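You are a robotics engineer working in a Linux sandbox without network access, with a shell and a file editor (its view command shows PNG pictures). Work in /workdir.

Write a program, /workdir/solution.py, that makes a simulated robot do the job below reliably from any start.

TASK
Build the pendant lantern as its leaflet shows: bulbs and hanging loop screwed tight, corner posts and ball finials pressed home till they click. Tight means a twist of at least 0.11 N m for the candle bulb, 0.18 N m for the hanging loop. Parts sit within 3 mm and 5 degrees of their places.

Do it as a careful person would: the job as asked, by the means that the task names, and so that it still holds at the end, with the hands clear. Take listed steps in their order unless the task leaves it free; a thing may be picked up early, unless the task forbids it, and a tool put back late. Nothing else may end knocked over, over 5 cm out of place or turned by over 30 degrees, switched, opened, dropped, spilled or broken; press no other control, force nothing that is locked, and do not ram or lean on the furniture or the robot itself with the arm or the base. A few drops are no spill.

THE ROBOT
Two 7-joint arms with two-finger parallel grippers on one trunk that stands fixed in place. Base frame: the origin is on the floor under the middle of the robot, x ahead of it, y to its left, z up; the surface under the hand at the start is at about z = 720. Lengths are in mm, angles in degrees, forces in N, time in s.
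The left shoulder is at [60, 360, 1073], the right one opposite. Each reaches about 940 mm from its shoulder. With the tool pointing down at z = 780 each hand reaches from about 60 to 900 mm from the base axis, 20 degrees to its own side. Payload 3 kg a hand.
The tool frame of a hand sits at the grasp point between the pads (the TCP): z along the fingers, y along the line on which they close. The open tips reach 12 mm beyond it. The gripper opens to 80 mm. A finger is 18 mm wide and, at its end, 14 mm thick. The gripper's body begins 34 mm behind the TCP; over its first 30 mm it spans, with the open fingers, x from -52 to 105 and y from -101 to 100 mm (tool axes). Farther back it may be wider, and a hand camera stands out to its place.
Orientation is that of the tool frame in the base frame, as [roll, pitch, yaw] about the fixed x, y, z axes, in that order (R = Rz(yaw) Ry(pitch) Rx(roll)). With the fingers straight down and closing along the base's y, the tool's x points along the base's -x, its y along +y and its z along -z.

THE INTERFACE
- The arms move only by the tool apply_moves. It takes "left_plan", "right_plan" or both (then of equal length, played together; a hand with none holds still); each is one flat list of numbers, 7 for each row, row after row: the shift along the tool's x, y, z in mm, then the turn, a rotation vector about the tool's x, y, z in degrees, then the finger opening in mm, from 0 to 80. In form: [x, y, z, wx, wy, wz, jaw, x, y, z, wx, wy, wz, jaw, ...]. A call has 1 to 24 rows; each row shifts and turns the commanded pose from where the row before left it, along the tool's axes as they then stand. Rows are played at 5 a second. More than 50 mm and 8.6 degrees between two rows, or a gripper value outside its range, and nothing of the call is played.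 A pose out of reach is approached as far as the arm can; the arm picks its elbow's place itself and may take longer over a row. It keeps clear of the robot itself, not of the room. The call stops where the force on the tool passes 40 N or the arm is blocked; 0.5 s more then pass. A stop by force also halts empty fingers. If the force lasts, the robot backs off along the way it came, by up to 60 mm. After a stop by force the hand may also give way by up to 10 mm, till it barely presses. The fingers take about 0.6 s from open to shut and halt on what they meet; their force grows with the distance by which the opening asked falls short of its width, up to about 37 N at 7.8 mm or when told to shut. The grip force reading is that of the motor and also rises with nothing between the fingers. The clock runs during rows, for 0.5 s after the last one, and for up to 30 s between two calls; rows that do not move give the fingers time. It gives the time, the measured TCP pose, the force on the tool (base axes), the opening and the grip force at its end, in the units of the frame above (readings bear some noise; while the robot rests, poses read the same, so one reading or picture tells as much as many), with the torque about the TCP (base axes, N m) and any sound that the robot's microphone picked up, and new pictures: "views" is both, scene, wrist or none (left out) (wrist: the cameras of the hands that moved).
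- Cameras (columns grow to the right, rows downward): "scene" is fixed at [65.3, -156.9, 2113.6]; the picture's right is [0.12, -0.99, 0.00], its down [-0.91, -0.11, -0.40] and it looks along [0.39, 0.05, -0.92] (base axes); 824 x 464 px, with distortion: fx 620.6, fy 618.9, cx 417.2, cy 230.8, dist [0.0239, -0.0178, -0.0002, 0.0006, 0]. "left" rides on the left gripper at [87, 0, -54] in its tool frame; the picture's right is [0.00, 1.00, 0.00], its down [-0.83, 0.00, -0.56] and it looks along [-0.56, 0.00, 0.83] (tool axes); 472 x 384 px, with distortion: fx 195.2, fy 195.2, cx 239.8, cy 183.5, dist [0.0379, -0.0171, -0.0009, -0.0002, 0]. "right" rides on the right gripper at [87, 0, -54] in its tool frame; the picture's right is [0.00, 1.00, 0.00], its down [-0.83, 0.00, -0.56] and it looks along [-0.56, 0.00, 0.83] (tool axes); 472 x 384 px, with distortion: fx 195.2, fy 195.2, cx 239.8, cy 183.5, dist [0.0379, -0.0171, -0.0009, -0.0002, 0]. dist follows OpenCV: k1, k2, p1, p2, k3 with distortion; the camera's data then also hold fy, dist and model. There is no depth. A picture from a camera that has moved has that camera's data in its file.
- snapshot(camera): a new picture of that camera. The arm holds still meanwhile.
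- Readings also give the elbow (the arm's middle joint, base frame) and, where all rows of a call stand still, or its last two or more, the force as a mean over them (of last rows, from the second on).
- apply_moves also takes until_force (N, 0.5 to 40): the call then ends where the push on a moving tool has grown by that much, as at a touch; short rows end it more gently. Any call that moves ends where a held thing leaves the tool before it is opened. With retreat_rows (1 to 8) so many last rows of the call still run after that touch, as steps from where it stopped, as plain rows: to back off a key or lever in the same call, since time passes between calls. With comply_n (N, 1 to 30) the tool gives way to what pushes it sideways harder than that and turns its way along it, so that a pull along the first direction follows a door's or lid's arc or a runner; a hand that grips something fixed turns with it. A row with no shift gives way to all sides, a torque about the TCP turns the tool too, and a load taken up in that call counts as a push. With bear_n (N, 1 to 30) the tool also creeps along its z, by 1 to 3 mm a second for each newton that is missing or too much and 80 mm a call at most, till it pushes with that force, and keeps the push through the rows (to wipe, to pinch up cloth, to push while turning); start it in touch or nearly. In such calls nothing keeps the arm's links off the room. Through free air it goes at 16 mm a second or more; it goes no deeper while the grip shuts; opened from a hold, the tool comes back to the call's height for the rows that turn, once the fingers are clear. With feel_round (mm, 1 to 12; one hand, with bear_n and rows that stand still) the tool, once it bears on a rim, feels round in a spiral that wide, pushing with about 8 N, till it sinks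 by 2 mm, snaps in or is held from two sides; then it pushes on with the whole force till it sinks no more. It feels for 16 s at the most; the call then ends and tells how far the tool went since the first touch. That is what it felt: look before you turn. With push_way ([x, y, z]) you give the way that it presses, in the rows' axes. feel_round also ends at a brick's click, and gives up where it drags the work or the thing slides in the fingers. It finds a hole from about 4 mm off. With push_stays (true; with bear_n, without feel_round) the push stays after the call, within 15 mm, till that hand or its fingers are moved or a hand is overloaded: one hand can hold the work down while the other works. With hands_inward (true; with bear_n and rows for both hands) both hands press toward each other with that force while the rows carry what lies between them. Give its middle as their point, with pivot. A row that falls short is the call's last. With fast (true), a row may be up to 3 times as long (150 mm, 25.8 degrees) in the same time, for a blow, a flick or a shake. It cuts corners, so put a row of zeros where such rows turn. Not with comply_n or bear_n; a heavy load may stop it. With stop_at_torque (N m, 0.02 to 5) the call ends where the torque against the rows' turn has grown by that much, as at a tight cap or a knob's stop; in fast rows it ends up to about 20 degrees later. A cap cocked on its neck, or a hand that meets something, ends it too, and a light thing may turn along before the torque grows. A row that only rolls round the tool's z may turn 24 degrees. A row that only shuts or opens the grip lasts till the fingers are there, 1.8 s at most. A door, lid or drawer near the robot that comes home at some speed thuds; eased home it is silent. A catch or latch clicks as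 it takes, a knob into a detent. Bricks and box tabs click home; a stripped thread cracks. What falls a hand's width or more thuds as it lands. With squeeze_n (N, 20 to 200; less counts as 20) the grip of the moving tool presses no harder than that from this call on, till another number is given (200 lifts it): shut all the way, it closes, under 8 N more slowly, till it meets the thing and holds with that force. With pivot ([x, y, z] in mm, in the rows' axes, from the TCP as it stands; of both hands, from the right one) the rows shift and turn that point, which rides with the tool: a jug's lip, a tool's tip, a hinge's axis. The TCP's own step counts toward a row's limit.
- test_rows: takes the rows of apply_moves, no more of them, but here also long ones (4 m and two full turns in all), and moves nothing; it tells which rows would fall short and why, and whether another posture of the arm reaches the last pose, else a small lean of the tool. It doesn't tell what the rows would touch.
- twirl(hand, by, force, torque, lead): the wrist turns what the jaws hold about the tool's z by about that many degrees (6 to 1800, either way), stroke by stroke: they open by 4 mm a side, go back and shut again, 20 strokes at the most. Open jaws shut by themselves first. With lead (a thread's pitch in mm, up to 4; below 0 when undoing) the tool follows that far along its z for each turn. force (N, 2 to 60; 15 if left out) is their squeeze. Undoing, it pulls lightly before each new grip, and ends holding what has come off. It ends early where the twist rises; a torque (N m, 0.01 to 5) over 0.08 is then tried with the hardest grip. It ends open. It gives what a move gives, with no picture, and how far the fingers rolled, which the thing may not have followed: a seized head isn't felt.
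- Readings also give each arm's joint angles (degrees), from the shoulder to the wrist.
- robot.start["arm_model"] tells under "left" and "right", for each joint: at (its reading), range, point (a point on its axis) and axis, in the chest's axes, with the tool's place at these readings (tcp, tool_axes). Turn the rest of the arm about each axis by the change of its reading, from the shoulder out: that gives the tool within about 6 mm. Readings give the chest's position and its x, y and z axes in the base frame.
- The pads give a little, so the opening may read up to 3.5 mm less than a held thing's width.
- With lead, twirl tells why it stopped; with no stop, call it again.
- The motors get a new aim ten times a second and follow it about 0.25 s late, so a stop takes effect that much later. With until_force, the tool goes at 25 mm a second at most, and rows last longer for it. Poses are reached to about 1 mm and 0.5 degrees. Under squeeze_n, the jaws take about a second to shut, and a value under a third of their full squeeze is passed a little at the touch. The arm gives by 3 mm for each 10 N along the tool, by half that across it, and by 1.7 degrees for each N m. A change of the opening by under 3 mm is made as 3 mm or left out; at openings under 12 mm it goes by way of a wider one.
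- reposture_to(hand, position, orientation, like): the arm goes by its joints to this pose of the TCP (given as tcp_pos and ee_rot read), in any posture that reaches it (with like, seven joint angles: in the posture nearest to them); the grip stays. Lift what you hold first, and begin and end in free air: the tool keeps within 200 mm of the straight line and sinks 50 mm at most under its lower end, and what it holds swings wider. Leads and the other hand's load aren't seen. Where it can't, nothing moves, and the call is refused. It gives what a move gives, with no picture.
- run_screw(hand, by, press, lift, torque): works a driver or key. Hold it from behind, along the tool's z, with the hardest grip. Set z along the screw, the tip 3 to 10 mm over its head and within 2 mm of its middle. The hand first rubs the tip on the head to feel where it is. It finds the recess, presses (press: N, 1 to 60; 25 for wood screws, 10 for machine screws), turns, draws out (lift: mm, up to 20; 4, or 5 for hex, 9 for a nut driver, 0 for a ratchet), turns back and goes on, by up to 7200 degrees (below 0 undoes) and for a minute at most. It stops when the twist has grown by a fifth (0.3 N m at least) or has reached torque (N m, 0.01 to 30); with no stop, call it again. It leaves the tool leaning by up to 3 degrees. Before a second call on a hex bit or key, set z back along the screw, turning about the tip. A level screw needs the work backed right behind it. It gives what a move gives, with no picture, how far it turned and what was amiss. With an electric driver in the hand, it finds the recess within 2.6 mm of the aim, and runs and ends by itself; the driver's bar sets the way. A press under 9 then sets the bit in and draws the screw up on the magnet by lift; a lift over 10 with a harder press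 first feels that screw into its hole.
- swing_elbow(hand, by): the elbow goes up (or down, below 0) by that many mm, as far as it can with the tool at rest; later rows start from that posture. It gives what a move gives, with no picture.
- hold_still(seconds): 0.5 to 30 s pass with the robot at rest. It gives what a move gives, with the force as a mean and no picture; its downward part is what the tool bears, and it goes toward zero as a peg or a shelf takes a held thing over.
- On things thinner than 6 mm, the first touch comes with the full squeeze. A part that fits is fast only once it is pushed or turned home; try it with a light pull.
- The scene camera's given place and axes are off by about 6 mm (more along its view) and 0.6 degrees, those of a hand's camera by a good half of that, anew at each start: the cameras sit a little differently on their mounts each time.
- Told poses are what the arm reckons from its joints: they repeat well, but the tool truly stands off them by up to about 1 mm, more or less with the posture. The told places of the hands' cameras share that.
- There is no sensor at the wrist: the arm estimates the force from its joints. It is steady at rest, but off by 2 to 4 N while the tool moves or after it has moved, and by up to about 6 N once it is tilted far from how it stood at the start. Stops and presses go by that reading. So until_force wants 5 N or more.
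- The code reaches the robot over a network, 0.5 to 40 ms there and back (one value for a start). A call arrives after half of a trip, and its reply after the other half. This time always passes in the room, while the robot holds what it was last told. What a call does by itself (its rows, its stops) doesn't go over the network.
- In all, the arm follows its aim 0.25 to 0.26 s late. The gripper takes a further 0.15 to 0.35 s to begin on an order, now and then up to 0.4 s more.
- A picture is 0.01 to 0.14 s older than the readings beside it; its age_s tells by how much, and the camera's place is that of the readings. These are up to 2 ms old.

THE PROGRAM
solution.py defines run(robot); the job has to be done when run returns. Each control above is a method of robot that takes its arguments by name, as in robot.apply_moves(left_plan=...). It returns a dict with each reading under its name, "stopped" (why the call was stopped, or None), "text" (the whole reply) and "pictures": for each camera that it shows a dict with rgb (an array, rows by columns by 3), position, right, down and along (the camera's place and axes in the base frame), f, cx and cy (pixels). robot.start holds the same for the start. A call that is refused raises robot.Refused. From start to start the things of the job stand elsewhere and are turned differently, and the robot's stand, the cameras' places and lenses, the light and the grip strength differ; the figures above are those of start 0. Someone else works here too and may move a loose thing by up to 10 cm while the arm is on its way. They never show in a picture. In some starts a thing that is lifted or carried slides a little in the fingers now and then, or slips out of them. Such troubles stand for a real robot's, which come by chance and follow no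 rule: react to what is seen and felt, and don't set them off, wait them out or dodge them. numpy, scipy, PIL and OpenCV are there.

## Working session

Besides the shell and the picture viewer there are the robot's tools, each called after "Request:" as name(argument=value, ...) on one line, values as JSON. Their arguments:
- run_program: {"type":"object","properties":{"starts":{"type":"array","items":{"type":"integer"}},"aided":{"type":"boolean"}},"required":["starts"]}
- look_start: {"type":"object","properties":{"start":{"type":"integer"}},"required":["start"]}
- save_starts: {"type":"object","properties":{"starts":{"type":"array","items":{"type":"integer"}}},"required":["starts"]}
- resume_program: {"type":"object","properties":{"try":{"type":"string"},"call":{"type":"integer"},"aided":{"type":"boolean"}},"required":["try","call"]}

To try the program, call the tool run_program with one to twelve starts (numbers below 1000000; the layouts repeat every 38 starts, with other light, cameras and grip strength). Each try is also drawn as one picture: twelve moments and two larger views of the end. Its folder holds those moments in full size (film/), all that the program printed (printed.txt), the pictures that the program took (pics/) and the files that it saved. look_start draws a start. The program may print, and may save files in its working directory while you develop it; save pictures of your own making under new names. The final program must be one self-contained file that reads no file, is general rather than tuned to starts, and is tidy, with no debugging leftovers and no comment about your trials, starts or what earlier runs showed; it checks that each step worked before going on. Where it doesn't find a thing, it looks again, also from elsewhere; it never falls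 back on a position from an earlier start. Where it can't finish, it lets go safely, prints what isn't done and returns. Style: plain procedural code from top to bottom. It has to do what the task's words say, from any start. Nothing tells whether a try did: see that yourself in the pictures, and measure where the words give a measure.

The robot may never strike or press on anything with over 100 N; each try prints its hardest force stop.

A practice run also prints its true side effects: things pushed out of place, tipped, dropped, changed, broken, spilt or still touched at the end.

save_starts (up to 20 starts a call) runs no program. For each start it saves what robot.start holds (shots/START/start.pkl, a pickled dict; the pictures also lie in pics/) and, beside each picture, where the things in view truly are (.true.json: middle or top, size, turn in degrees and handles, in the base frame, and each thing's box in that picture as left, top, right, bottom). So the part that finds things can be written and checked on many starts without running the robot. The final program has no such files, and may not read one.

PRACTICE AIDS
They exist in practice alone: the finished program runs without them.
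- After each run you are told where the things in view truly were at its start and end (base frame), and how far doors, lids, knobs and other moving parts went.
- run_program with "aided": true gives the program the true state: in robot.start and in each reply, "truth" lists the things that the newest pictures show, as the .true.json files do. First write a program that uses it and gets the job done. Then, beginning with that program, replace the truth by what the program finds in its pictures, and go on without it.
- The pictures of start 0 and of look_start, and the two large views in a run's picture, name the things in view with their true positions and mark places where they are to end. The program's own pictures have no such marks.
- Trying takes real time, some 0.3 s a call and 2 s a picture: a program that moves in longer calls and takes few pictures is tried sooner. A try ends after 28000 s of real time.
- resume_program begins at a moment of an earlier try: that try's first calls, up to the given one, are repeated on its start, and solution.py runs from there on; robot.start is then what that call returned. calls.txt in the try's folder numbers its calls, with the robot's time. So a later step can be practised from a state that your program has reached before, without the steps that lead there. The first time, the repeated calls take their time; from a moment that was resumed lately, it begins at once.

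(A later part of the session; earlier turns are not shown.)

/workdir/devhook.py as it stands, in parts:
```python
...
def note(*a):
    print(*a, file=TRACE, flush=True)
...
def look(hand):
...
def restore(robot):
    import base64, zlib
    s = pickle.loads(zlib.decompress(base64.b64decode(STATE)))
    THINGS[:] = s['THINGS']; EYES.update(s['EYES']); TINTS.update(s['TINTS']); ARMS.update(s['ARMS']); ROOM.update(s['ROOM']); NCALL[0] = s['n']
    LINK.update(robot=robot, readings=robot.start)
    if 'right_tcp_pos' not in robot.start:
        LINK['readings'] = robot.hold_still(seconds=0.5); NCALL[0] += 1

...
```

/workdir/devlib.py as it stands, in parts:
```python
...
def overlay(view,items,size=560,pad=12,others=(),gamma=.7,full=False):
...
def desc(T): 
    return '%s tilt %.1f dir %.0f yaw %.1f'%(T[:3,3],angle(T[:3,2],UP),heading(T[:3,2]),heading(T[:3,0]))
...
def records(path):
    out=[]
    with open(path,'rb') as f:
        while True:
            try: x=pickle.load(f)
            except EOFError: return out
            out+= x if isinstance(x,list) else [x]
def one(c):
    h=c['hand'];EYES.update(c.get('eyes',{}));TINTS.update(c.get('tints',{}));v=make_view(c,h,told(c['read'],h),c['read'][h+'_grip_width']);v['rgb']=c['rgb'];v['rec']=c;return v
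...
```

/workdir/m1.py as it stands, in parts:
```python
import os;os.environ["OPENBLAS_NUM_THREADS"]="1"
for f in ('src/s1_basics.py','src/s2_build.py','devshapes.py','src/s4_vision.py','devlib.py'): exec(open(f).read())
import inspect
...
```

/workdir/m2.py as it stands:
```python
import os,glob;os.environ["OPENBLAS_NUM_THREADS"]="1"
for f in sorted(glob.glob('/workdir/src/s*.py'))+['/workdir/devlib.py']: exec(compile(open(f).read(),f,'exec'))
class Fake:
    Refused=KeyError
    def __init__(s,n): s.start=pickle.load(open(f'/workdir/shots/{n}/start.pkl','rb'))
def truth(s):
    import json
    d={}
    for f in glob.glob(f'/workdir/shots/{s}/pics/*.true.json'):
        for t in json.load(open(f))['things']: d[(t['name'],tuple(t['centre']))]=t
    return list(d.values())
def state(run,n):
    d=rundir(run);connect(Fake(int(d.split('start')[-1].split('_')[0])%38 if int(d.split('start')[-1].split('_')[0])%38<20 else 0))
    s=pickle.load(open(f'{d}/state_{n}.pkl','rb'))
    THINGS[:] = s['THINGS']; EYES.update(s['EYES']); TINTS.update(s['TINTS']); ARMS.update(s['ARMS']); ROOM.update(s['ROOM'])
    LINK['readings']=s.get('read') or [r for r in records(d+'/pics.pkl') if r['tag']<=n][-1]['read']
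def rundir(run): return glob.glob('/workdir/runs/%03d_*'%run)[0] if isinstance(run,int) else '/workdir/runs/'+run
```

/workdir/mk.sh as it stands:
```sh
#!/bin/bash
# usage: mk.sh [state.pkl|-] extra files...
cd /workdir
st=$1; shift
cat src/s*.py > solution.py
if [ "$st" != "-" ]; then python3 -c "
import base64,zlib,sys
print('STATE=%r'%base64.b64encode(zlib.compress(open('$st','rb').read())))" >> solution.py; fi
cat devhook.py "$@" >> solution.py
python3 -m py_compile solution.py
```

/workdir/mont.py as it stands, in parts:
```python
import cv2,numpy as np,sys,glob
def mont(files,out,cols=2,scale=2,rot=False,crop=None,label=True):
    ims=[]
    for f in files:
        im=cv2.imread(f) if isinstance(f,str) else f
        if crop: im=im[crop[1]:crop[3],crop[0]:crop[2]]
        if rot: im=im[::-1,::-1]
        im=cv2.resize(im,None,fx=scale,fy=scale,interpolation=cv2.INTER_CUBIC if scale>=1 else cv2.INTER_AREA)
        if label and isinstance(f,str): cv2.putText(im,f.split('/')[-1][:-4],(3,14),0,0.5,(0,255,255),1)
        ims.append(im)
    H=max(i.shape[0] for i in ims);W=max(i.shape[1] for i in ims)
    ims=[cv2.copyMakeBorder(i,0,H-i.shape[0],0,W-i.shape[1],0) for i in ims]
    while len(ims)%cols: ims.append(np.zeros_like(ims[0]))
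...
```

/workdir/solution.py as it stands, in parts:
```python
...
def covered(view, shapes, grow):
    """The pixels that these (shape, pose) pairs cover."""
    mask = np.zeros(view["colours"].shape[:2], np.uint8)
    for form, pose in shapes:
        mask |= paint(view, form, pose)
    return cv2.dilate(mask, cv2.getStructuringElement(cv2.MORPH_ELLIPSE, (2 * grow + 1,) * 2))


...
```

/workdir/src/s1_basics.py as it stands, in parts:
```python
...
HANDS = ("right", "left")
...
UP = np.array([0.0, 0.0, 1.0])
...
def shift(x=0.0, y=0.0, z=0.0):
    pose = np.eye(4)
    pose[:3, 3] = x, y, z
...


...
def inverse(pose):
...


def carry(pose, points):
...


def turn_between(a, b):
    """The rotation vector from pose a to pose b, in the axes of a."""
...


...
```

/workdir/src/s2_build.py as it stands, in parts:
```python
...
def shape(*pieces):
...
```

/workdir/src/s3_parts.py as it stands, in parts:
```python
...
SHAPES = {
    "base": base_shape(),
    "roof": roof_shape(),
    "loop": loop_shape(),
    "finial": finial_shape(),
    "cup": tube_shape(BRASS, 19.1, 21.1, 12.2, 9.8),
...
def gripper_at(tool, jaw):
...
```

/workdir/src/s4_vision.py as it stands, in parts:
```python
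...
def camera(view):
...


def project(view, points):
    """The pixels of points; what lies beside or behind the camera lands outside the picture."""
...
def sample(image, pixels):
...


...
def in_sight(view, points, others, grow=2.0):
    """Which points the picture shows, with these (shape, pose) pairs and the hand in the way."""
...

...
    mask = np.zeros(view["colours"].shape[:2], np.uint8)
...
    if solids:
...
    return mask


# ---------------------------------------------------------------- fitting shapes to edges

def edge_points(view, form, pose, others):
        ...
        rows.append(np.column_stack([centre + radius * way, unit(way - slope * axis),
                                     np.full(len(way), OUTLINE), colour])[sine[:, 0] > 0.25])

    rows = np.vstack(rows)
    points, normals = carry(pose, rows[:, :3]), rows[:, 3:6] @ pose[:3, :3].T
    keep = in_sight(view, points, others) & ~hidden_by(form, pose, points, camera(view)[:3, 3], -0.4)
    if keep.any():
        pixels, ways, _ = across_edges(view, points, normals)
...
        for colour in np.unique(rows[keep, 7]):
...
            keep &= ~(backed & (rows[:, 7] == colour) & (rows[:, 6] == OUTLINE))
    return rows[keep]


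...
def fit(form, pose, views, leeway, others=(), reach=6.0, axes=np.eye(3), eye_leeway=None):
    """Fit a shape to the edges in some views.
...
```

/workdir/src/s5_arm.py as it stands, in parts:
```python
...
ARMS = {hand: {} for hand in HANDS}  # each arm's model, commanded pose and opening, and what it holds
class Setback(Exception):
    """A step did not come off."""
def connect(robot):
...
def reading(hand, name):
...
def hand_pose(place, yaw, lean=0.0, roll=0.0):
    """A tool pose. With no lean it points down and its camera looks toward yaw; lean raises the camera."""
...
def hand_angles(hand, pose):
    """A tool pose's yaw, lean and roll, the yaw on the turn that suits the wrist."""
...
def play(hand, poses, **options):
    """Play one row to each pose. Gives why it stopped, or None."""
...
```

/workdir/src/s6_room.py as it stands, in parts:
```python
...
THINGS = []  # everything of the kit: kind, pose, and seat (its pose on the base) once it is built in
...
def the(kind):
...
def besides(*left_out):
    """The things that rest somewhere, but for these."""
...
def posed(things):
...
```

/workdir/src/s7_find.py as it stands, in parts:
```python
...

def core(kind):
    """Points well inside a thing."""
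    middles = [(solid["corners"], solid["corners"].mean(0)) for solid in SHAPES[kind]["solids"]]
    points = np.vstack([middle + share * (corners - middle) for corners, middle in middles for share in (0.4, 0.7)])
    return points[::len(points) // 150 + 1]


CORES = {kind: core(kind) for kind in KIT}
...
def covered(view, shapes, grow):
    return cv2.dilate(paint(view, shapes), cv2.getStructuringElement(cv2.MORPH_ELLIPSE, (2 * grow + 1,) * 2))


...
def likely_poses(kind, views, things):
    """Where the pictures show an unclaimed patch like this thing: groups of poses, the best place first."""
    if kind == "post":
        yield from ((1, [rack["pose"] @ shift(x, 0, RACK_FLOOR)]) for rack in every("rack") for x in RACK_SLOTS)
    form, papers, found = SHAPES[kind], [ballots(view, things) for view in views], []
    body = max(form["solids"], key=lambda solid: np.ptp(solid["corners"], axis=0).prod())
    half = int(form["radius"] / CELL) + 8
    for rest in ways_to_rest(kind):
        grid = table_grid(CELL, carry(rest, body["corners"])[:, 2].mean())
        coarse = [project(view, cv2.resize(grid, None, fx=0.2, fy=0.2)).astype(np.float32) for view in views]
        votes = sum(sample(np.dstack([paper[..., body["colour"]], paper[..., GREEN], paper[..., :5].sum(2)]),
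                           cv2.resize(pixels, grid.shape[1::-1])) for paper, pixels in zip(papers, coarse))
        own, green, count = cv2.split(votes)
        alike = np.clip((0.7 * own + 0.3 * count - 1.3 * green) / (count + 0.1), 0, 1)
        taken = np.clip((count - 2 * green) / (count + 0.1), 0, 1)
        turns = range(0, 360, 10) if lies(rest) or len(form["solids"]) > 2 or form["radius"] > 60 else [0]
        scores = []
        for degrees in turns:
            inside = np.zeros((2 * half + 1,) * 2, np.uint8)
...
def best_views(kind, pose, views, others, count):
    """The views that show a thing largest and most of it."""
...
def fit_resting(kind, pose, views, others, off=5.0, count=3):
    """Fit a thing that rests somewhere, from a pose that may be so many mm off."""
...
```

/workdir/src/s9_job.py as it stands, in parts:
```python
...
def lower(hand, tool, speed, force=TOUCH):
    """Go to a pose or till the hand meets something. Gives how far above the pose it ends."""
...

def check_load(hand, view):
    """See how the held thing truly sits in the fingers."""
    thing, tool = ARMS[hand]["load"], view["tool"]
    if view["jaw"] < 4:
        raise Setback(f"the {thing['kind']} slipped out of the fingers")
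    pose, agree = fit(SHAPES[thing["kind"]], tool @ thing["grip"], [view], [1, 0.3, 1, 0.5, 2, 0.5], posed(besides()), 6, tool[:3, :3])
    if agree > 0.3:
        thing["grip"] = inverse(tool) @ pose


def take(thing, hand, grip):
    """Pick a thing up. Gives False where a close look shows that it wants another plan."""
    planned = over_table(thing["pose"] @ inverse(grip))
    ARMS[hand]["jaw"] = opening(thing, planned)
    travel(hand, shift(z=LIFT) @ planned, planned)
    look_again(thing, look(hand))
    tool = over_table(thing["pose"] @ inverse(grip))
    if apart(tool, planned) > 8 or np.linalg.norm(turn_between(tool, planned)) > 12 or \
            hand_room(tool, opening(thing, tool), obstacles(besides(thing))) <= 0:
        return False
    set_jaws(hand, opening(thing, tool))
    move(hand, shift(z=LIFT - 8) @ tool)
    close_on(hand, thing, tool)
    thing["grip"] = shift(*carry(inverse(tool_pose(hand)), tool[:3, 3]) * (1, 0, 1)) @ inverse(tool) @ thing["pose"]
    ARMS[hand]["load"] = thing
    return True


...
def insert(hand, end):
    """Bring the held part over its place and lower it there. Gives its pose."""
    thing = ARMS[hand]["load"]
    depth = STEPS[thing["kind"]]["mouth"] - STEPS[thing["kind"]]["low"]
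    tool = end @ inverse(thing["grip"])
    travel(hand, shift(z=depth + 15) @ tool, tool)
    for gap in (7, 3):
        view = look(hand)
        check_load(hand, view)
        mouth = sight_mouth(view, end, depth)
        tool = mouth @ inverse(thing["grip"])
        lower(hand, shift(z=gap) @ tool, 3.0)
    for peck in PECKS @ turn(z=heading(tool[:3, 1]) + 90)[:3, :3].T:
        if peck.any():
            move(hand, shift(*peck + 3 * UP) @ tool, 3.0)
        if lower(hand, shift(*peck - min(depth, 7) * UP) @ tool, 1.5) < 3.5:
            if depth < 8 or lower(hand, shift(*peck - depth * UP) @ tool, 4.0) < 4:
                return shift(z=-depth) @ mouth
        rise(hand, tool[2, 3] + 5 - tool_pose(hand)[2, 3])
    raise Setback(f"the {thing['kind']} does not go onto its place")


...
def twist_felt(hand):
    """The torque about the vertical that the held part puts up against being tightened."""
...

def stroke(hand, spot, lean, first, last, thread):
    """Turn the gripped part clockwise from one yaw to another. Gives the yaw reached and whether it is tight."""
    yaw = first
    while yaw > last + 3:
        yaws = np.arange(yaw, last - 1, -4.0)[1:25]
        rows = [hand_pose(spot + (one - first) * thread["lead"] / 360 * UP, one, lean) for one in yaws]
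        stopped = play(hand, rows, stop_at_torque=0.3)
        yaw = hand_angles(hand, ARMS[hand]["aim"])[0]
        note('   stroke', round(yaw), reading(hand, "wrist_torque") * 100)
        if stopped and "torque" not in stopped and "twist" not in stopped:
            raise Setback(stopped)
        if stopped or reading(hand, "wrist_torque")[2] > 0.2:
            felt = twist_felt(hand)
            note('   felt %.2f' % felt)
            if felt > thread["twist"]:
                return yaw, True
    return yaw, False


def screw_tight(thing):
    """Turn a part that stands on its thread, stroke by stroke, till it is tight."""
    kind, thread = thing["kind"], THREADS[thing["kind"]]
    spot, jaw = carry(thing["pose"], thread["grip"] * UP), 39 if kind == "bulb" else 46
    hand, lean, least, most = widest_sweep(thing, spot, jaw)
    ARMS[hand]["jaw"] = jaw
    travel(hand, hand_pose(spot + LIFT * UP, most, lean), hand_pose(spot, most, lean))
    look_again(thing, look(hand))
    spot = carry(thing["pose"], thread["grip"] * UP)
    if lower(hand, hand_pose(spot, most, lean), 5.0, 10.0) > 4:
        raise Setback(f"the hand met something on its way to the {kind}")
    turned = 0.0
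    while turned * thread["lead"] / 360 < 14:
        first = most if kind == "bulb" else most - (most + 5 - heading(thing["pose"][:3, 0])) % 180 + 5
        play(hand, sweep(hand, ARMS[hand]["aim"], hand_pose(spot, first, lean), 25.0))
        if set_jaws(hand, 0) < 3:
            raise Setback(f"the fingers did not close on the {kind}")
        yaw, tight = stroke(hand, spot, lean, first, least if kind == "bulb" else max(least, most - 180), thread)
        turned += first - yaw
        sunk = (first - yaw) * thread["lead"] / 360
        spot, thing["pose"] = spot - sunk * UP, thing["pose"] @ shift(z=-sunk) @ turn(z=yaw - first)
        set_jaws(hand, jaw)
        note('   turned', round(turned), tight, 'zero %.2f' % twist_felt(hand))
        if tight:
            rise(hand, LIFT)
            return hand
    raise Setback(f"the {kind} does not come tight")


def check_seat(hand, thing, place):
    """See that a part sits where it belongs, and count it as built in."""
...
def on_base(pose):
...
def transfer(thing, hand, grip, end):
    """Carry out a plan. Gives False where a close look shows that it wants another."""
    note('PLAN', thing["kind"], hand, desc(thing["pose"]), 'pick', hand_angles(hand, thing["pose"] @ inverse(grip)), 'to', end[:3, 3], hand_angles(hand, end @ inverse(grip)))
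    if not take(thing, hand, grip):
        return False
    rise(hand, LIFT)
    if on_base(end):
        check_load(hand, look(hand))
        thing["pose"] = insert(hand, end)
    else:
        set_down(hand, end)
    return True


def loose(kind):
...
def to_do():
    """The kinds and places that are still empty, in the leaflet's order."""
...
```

View /workdir/runs/025_start6/film.png

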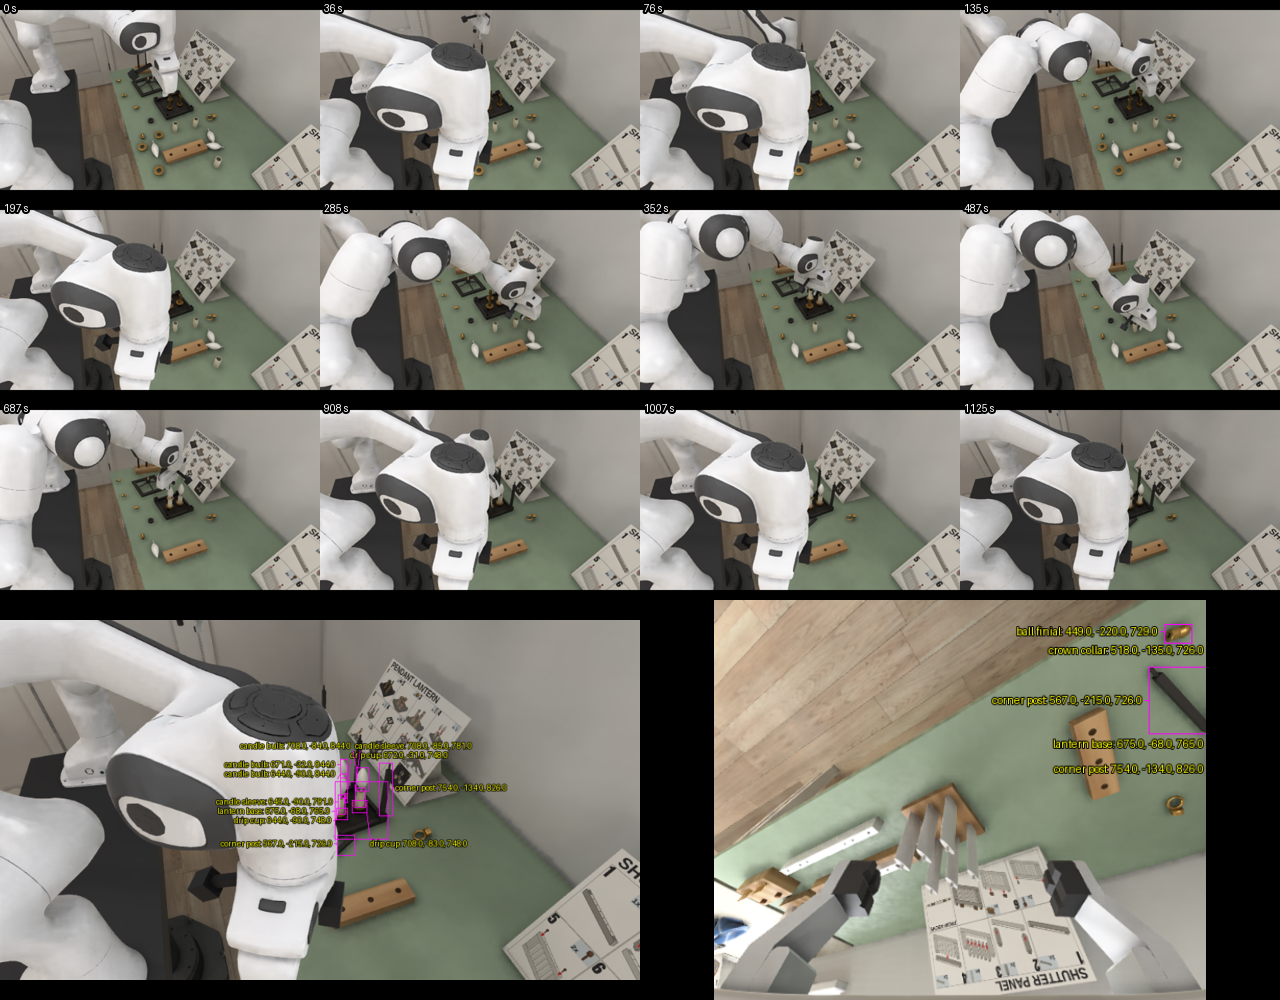

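```bash
cd /workdir && python3 - <<'EOF'
s=open('src/s4_vision.py').read()
a=s.index('def paint(');b=s.index('# ---------------------------------------------------------------- fitting')
s=s[:a]+'''def paint(view, shapes, colour=None):
    """The silhouette of these (shape, pose) pairs, or that of their solids of one colour."""
    mask = np.zeros(view["colours"].shape[:2], np.uint8)
    solids = [carry(pose, solid["corners"]) for form, pose in shapes for solid in form["solids"]
              if colour in (None, solid["colour"])]
    if solids:
        corners, cuts = np.vstack(solids), np.cumsum([len(solid) for solid in solids])[:-1]
        pixels, depths = np.round(project(view, corners) * 16).astype(np.int32), carry(inverse(camera(view)), corners)[:, 2]
        for outline, depth in zip(np.split(pixels, cuts), np.split(depths, cuts)):
            if (depth > 5).sum() > 2:
                cv2.fillConvexPoly(mask, cv2.convexHull(outline[depth > -40]), 1, shift=4)
    return mask


'''+s[b:]
s=s.replace('''        for colour in np.unique(rows[keep, 7]):
            backed = sample(paint(view, form, pose, colour), pixels + 2.5 * ways) > 0
''','''        shapes = [(form, pose)] + others + gripper_at(view["tool"], view["jaw"])
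        for colour in np.unique(rows[keep, 7]):
            backed = sample(paint(view, shapes, colour), pixels + 2.5 * ways) > 0
''')
open('src/s4_vision.py','w').write(s)
s=open('src/s7_find.py').read()
s=s.replace('''    """The pixels that these (shape, pose) pairs cover."""
    mask = np.zeros(view["colours"].shape[:2], np.uint8)
    for form, pose in shapes:
        mask |= paint(view, form, pose)
    return cv2.dilate(mask, cv2''','''    return cv2.dilate(paint(view, shapes), cv2''')
open('src/s7_find.py','w').write(s)
EOF
cat >> devlib.py <<'EOF'
def scene(c):
    THINGS[:]=c['things']
    for h in HANDS: ARMS[h]['load']=None if c['load'][h] is None else THINGS[c['load'][h]]
    return one(c)
EOF
cat > t.py <<'EOF'
exec(open('m2.py').read())
connect(Fake(6));R=records('runs/025_start6/pics.pkl');ims=[]
for i in (42,96,91):
    v=scene(R[i]);t=ARMS[v['hand']]['load'];T=v['tool'];F=SHAPES[t['kind']];O=posed(besides())
    for lee,r in (([.5,.2,.5,.3,.5,.3],2.5),([4,.3,4,.5,6,.5],12)):
        t0=time.time();p,a=fit(F,T@t['grip'],[v],lee,O,r,T[:3,:3]);print(i,t['kind'],p[:3,3]-(T@t['grip'])[:3,3],turn_between(T@t['grip'],p),a,time.time()-t0)
    ims.append(overlay(v,[(F,T@t['grip'])],440,40,O))
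V=[scene(c) for c in R[98:110]];b=the('base');O=posed([t for t in THINGS if t['seat'] is not None])
p,a=fit_resting('base',b['pose'],V,O,7);print(desc(p),a)
for v in best_views('base',p,V,O,3): ims.append(overlay(v,[(SHAPES['base'],p)],440,30,O))
print([round(in_sight(v,carry(p,CORES['base']),O).mean(),2) for v in V])
mont(ims,'v/a.png',cols=3,scale=1)
EOF
python3 t.py
```

```text
42 sleeve [-0.16  0.07 -0.08] [ 0.04  0.21 -0.  ] 0.7567567567567568 0.013333559036254883
42 sleeve [-1.44 -0.89  2.36] [ 1.18 -1.64  0.01] 0.6710526315789473 0.01869988441467285
96 post [0.01 0.13 0.  ] [ 0.06 -0.02 -0.02] 0.813953488372093 0.013134479522705078
96 post [1.34 0.32 0.04] [ 0.1  -0.74 -0.03] 0.7906976744186046 0.01986098289489746
91 post [0.05 0.03 0.  ] [ 0.01 -0.01  0.  ] 0.9042553191489362 0.013674736022949219
91 post [1.33 0.17 0.03] [ 0.01 -0.08 -0.  ] 0.8913043478260869 0.02240896224975586
[675.04 -67.95 720.  ] tilt 0.0 dir 0 yaw 5.2 0.0
[np.float64(0.13), np.float64(0.15), np.float64(0.2), np.float64(0.15), np.float64(0.19), np.float64(0.19), np.float64(0.11), np.float64(0.09), np.float64(0.17), np.float64(0.11), np.float64(0.09), np.float64(0.17)]
```

View /workdir/v/a.png

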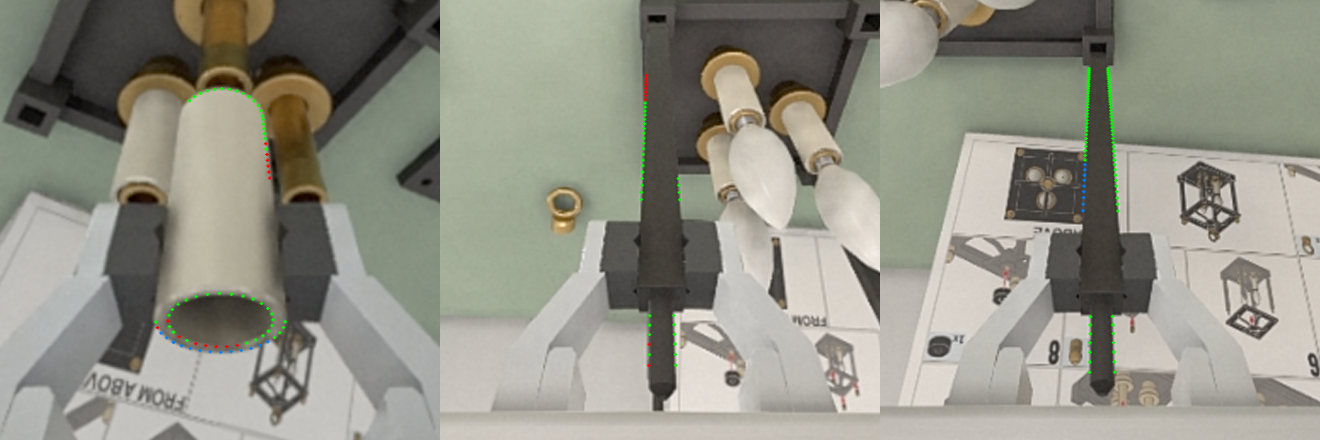

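```bash
cd /workdir && python3 - <<'EOF'
exec(open('m2.py').read())
print({t['name']:t['size'] for t in truth(6)})
s=open('src/s7_find.py').read()
s=s.replace('''def core(kind):
    """Points well inside a thing."""
    middles = [(solid["corners"], solid["corners"].mean(0)) for solid in SHAPES[kind]["solids"]]
''','''def body(kind):
    """A thing's largest solid."""
    return max(SHAPES[kind]["solids"], key=lambda solid: np.ptp(solid["corners"], axis=0).prod())


def core(kind):
    """Points well inside a thing."""
    middles = [(solid["corners"], solid["corners"].mean(0)) for solid in SHAPES[kind]["solids"]
               if solid["colour"] == body(kind)["colour"]]
''')
s=s.replace('''    body = max(form["solids"], key=lambda solid: np.ptp(solid["corners"], axis=0).prod())
''','').replace('body["corners"]','body(kind)["corners"]').replace('body["colour"]','body(kind)["colour"]')
open('src/s7_find.py','w').write(s)
s=open('src/s9_job.py').read()
a=s.index('def check_load');b=s.index('def take(')
s=s[:a]+'''def check_load(hand, view, off):
    """See how the held thing sits in the fingers: within so many mm of where it should, or slid farther."""
    thing, tool = ARMS[hand]["load"], view["tool"]
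    if view["jaw"] < 4:
        raise Setback(f"the {thing['kind']} slipped out of the fingers")
    fits = [fit(SHAPES[thing["kind"]], tool @ thing["grip"], [view], [far, 0.2, far, 0.3, 1.5 * far, 0.3], posed(besides()),
                2 + 2.5 * far, tool[:3, :3]) for far in (off, 4)]
    pose, agree = fits[fits[1][1] > fits[0][1] + 0.12]
    if agree > 0.5:
        thing["grip"] = inverse(tool) @ pose


'''+s[b:]
s=s.replace("check_load(hand, view)\n","check_load(hand, view, 0.15)\n").replace("check_load(hand, look(hand))","check_load(hand, look(hand), 0.7)")
s=s.replace('''            if depth < 8 or lower(hand, shift(*peck - depth * UP) @ tool, 4.0) < 4:''','''            if depth < 8 or lower(hand, shift(*peck - depth * UP) @ tool, 4.0) < max(depth - 25, 4):''')
a=s.index('def stroke');b=s.index('def screw_tight')
s=s[:a]+'''def stroke(hand, spot, lean, first, last, thread, idle):
    """Turn the gripped part clockwise from one yaw to another. Gives the yaw reached and the torque reading there."""
    yaw = first
    while yaw > last + 3:
        yaws = np.arange(yaw, last - 1, -3.0)[1:9]
        rows = [hand_pose(spot + (one - first) * thread["lead"] / 360 * UP, one, lean) for one in yaws]
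        stopped = play(hand, rows, stop_at_torque=thread["twist"] + 0.1)
        yaw = hand_angles(hand, ARMS[hand]["aim"])[0]
        note('   stroke', round(yaw), reading(hand, "wrist_torque") * 100, reading(hand, "force"), stopped or '')
        if stopped and "torque" not in stopped and "twist" not in stopped:
            raise Setback(stopped)
        if stopped or reading(hand, "wrist_torque")[2] > idle + 0.7 * thread["twist"]:
            felt = twist_felt(hand)
            note('   felt %.2f' % felt)
            if felt > idle + thread["twist"]:
                return yaw, felt
    return yaw, twist_felt(hand)


'''+s[b:]
s=s.replace('''    turned = 0.0
    while''','''    turned, idle = 0.0, 0.2
    while''').replace("yaw, tight = stroke(hand, spot, lean, first, least if kind == \"bulb\" else max(least, most - 180), thread)","yaw, felt = stroke(hand, spot, lean, first, least if kind == \"bulb\" else max(least, most - 180), thread, idle)")
s=s.replace('''        note('   turned', round(turned), tight, 'zero %.2f' % twist_felt(hand))
        if tight:''','''        idle = twist_felt(hand)
        note('   turned', round(turned), 'felt %.2f zero %.2f' % (felt, idle))
        if felt - idle > 0.8 * thread["twist"]:''')
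open('src/s9_job.py','w').write(s)
EOF
grep CHECKPOINT runs/025_start6/trace.txt | tr '\n' ';'
cat > exp.py <<'EOF'
def run(robot):
    restore(robot)
    kind,place=to_do()[0]
    t=next(t for t in loose(kind) if on_base(t['pose']))
    check_seat(screw_tight(t),t,place)
EOF
```

```text
{'lantern base': [170.0, 170.0, 90.0], 'drip cup': [40.0, 40.0, 12.0], 'candle sleeve': [24.0, 24.0, 55.0], 'lantern roof': [170.0, 170.0, 72.0], 'crown collar': [31.0, 31.0, 12.0], 'candle bulb': [32.0, 32.0, 85.0], 'corner post': [12.0, 12.0, 195.0], 'ball finial': [18.0, 18.0, 28.0]}
CHECKPOINT 68 surveyed;CHECKPOINT 68 cup;CHECKPOINT 92 cup;CHECKPOINT 115 cup;CHECKPOINT 140 sleeve;CHECKPOINT 165 sleeve;CHECKPOINT 285 surveyed;CHECKPOINT 285 sleeve;CHECKPOINT 315 sleeve;CHECKPOINT 344 bulb;CHECKPOINT 365 screw;CHECKPOINT 390 bulb;CHECKPOINT 411 screw;CHECKPOINT 436 bulb;CHECKPOINT 457 screw;CHECKPOINT 480 post;CHECKPOINT 507 post;CHECKPOINT 532 post;
```

```bash
cd /workdir && ./mk.sh runs/025_start6/state_457.pkl exp.py
```

```text
(no output)
```

Request:
resume_program(try="025_start6", call=457, aided=true)

```text
start 6: the program ran to its end; ended at 951 s after 174 calls; force stops 0; side effects: none; picture: runs/026_start6/film.png
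truly, at the start (base frame, mm): lantern base middle [675.0, -68.0, 765.0], turned 5.0 degrees; drip cup middle [526.0, -241.0, 726.0], turned 144.0 degrees; candle sleeve middle [614.0, -234.0, 747.0], turned 143.0 degrees; drip cup middle [429.0, -279.0, 726.0], turned -2.0 degrees; candle sleeve middle [724.0, -244.0, 747.0], turned 50.0 degrees; drip cup middle [462.0, -414.0, 726.0], turned 103.0 degrees; candle sleeve middle [704.0, -474.0, 747.0], turned -172.0 degrees; lantern roof middle [600.0, 161.0, 756.0], turned -83.0 degrees; crown collar middle [518.0, -135.0, 726.0], turned -61.0 degrees; candle bulb middle [744.0, -394.0, 736.0], turned 61.0 degrees; candle bulb middle [759.0, -337.0, 736.0], turned 166.0 degrees; candle bulb middle [480.0, -313.0, 736.0], turned -169.0 degrees; corner post middle [586.0, 341.0, 825.0], turned -95.0 degrees; ball finial middle [472.0, -14.0, 729.0], turned 101.0 degrees; corner post middle [642.0, 336.0, 825.0], turned -95.0 degrees; ball finial middle [449.0, -220.0, 729.0], turned 176.0 degrees
truly, at the end (base frame, mm): lantern base middle [674.0, -68.0, 765.0], turned 5.0 degrees; drip cup middle [708.0, -83.0, 748.0], turned 151.0 degrees; candle sleeve middle [670.0, -31.0, 781.0], turned 147.0 degrees; drip cup middle [671.0, -31.0, 748.0], turned -11.0 degrees; candle sleeve middle [644.0, -90.0, 781.0], turned 50.0 degrees; drip cup middle [644.0, -90.0, 748.0], turned 108.0 degrees; candle sleeve middle [708.0, -84.0, 781.0], turned -166.0 degrees; lantern roof middle [600.0, 161.0, 756.0], turned -83.0 degrees; crown collar middle [518.0, -135.0, 726.0], turned -61.0 degrees; candle bulb middle [644.0, -89.0, 844.0], turned 176.0 degrees; candle bulb middle [708.0, -83.0, 844.0], turned -171.0 degrees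; candle bulb middle [671.0, -31.0, 841.0], turned 56.0 degrees; corner post middle [586.0, 341.0, 825.0], turned -95.0 degrees; ball finial middle [472.0, -14.0, 729.0], turned 101.0 degrees; corner post middle [642.0, 336.0, 825.0], turned -95.0 degrees; ball finial middle [449.0, -220.0, 729.0], turned 176.0 degrees
```

```bash
cd /workdir && d=$(ls -d runs/* | tail -1); grep -v '^#' $d/trace.txt | sed 's/  */ /g; s/\[ /[/g; s/ \]/]/g; s/stroke //; s/stopped in row \([0-9]*\).*/STOP\1/; s/\. / /g' | tr '\n' ';' | cut -c1-4500; grep -m1 'stroke.*stopped' $d/trace.txt
```

```text
 fit bulb look_again moved [-0.8 1.1 0.] [0 0 0.] agree 0.93 ERR [-0.8 1.5 1.] tilt 0.0/0.0; 99 [-6 -17 16.] [0.5 2.2 -0.1] ; 75 [-24 -13 32.] [3.9 2.8 1.2] ; 63 [-11 -14 15.] [3.8 2.8 0.] ; turned 60 felt 0.15 zero 0.13; 99 [-34 -13 32.] [0 1.5 0.1] ; felt 0.34; 75 [12 -16 26.] [3.8 2.8 0.5] ; 63 [-1 -15 11.] [4.1 2.5 0.7] ; turned 120 felt 0.12 zero 0.11; 99 [-7 -5 18.] [-0.7 -0.7 1.1] ; 75 [-2 4 5.] [0.2 -0.8 0.8] ; 63 [-20 2 31.] [-0.2 0.9 1.2] ; felt 0.30; turned 180 felt 0.29 zero 0.30; 99 [-8 -24 6.] [-2.2 0.2 1.3] ; 75 [-18 13 18.] [0 -1.3 1.5] ; 63 [0 9 3.] [0.4 -0.5 1.1] ; turned 240 felt 0.03 zero 0.06; 99 [8 -18 24.] [-1.1 0.3 1.3] ; felt 0.28; 75 [3 -7 31.] [-1.1 -0.4 1.5] ; felt 0.30; turned 288 felt 0.30 zero 0.25; 99 [7 -13 16.] [-0.3 -0.8 0.9] ; 75 [-24 -37 8.] [-1.4 0.9 1.6] ; 63 [-15 -31 19.] [1.9 -0.3 1.6] ; turned 348 felt 0.20 zero 0.12; 99 [6 -22 15.] [-1.7 0 0.3] ; 75 [-15 -16 -3.] [-0.8 0.4 0.1] ; 65 [-18 -27 12.] [-1.1 -0.3 0.6] STOP4; felt 0.11; turned 406 felt 0.12 zero 0.13; 99 [-21 -14 13.] [-0.8 -0.8 0.4] ; 75 [-22 -32 11.] [-1.1 -0.7 0.3] ; 63 [-23 -8 19.] [-0.7 -0.6 0.6] ; turned 466 felt 0.24 zero 0.06; fit bulb check_seat moved [0.1 -0.1 5.] [0 -0.1 -0.] agree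 0.95 ERR [0.8 -0.2 2.1] tilt 0.1/0.0; SEAT bulb [0.1 -0.1 5.] 0.95;
   stroke 65 [-18. -27.  12.] [-1.1 -0.3  0.6] stopped in row 4 (right hand): the torque grew by the amount asked; the commanded pose is now the measured one
```

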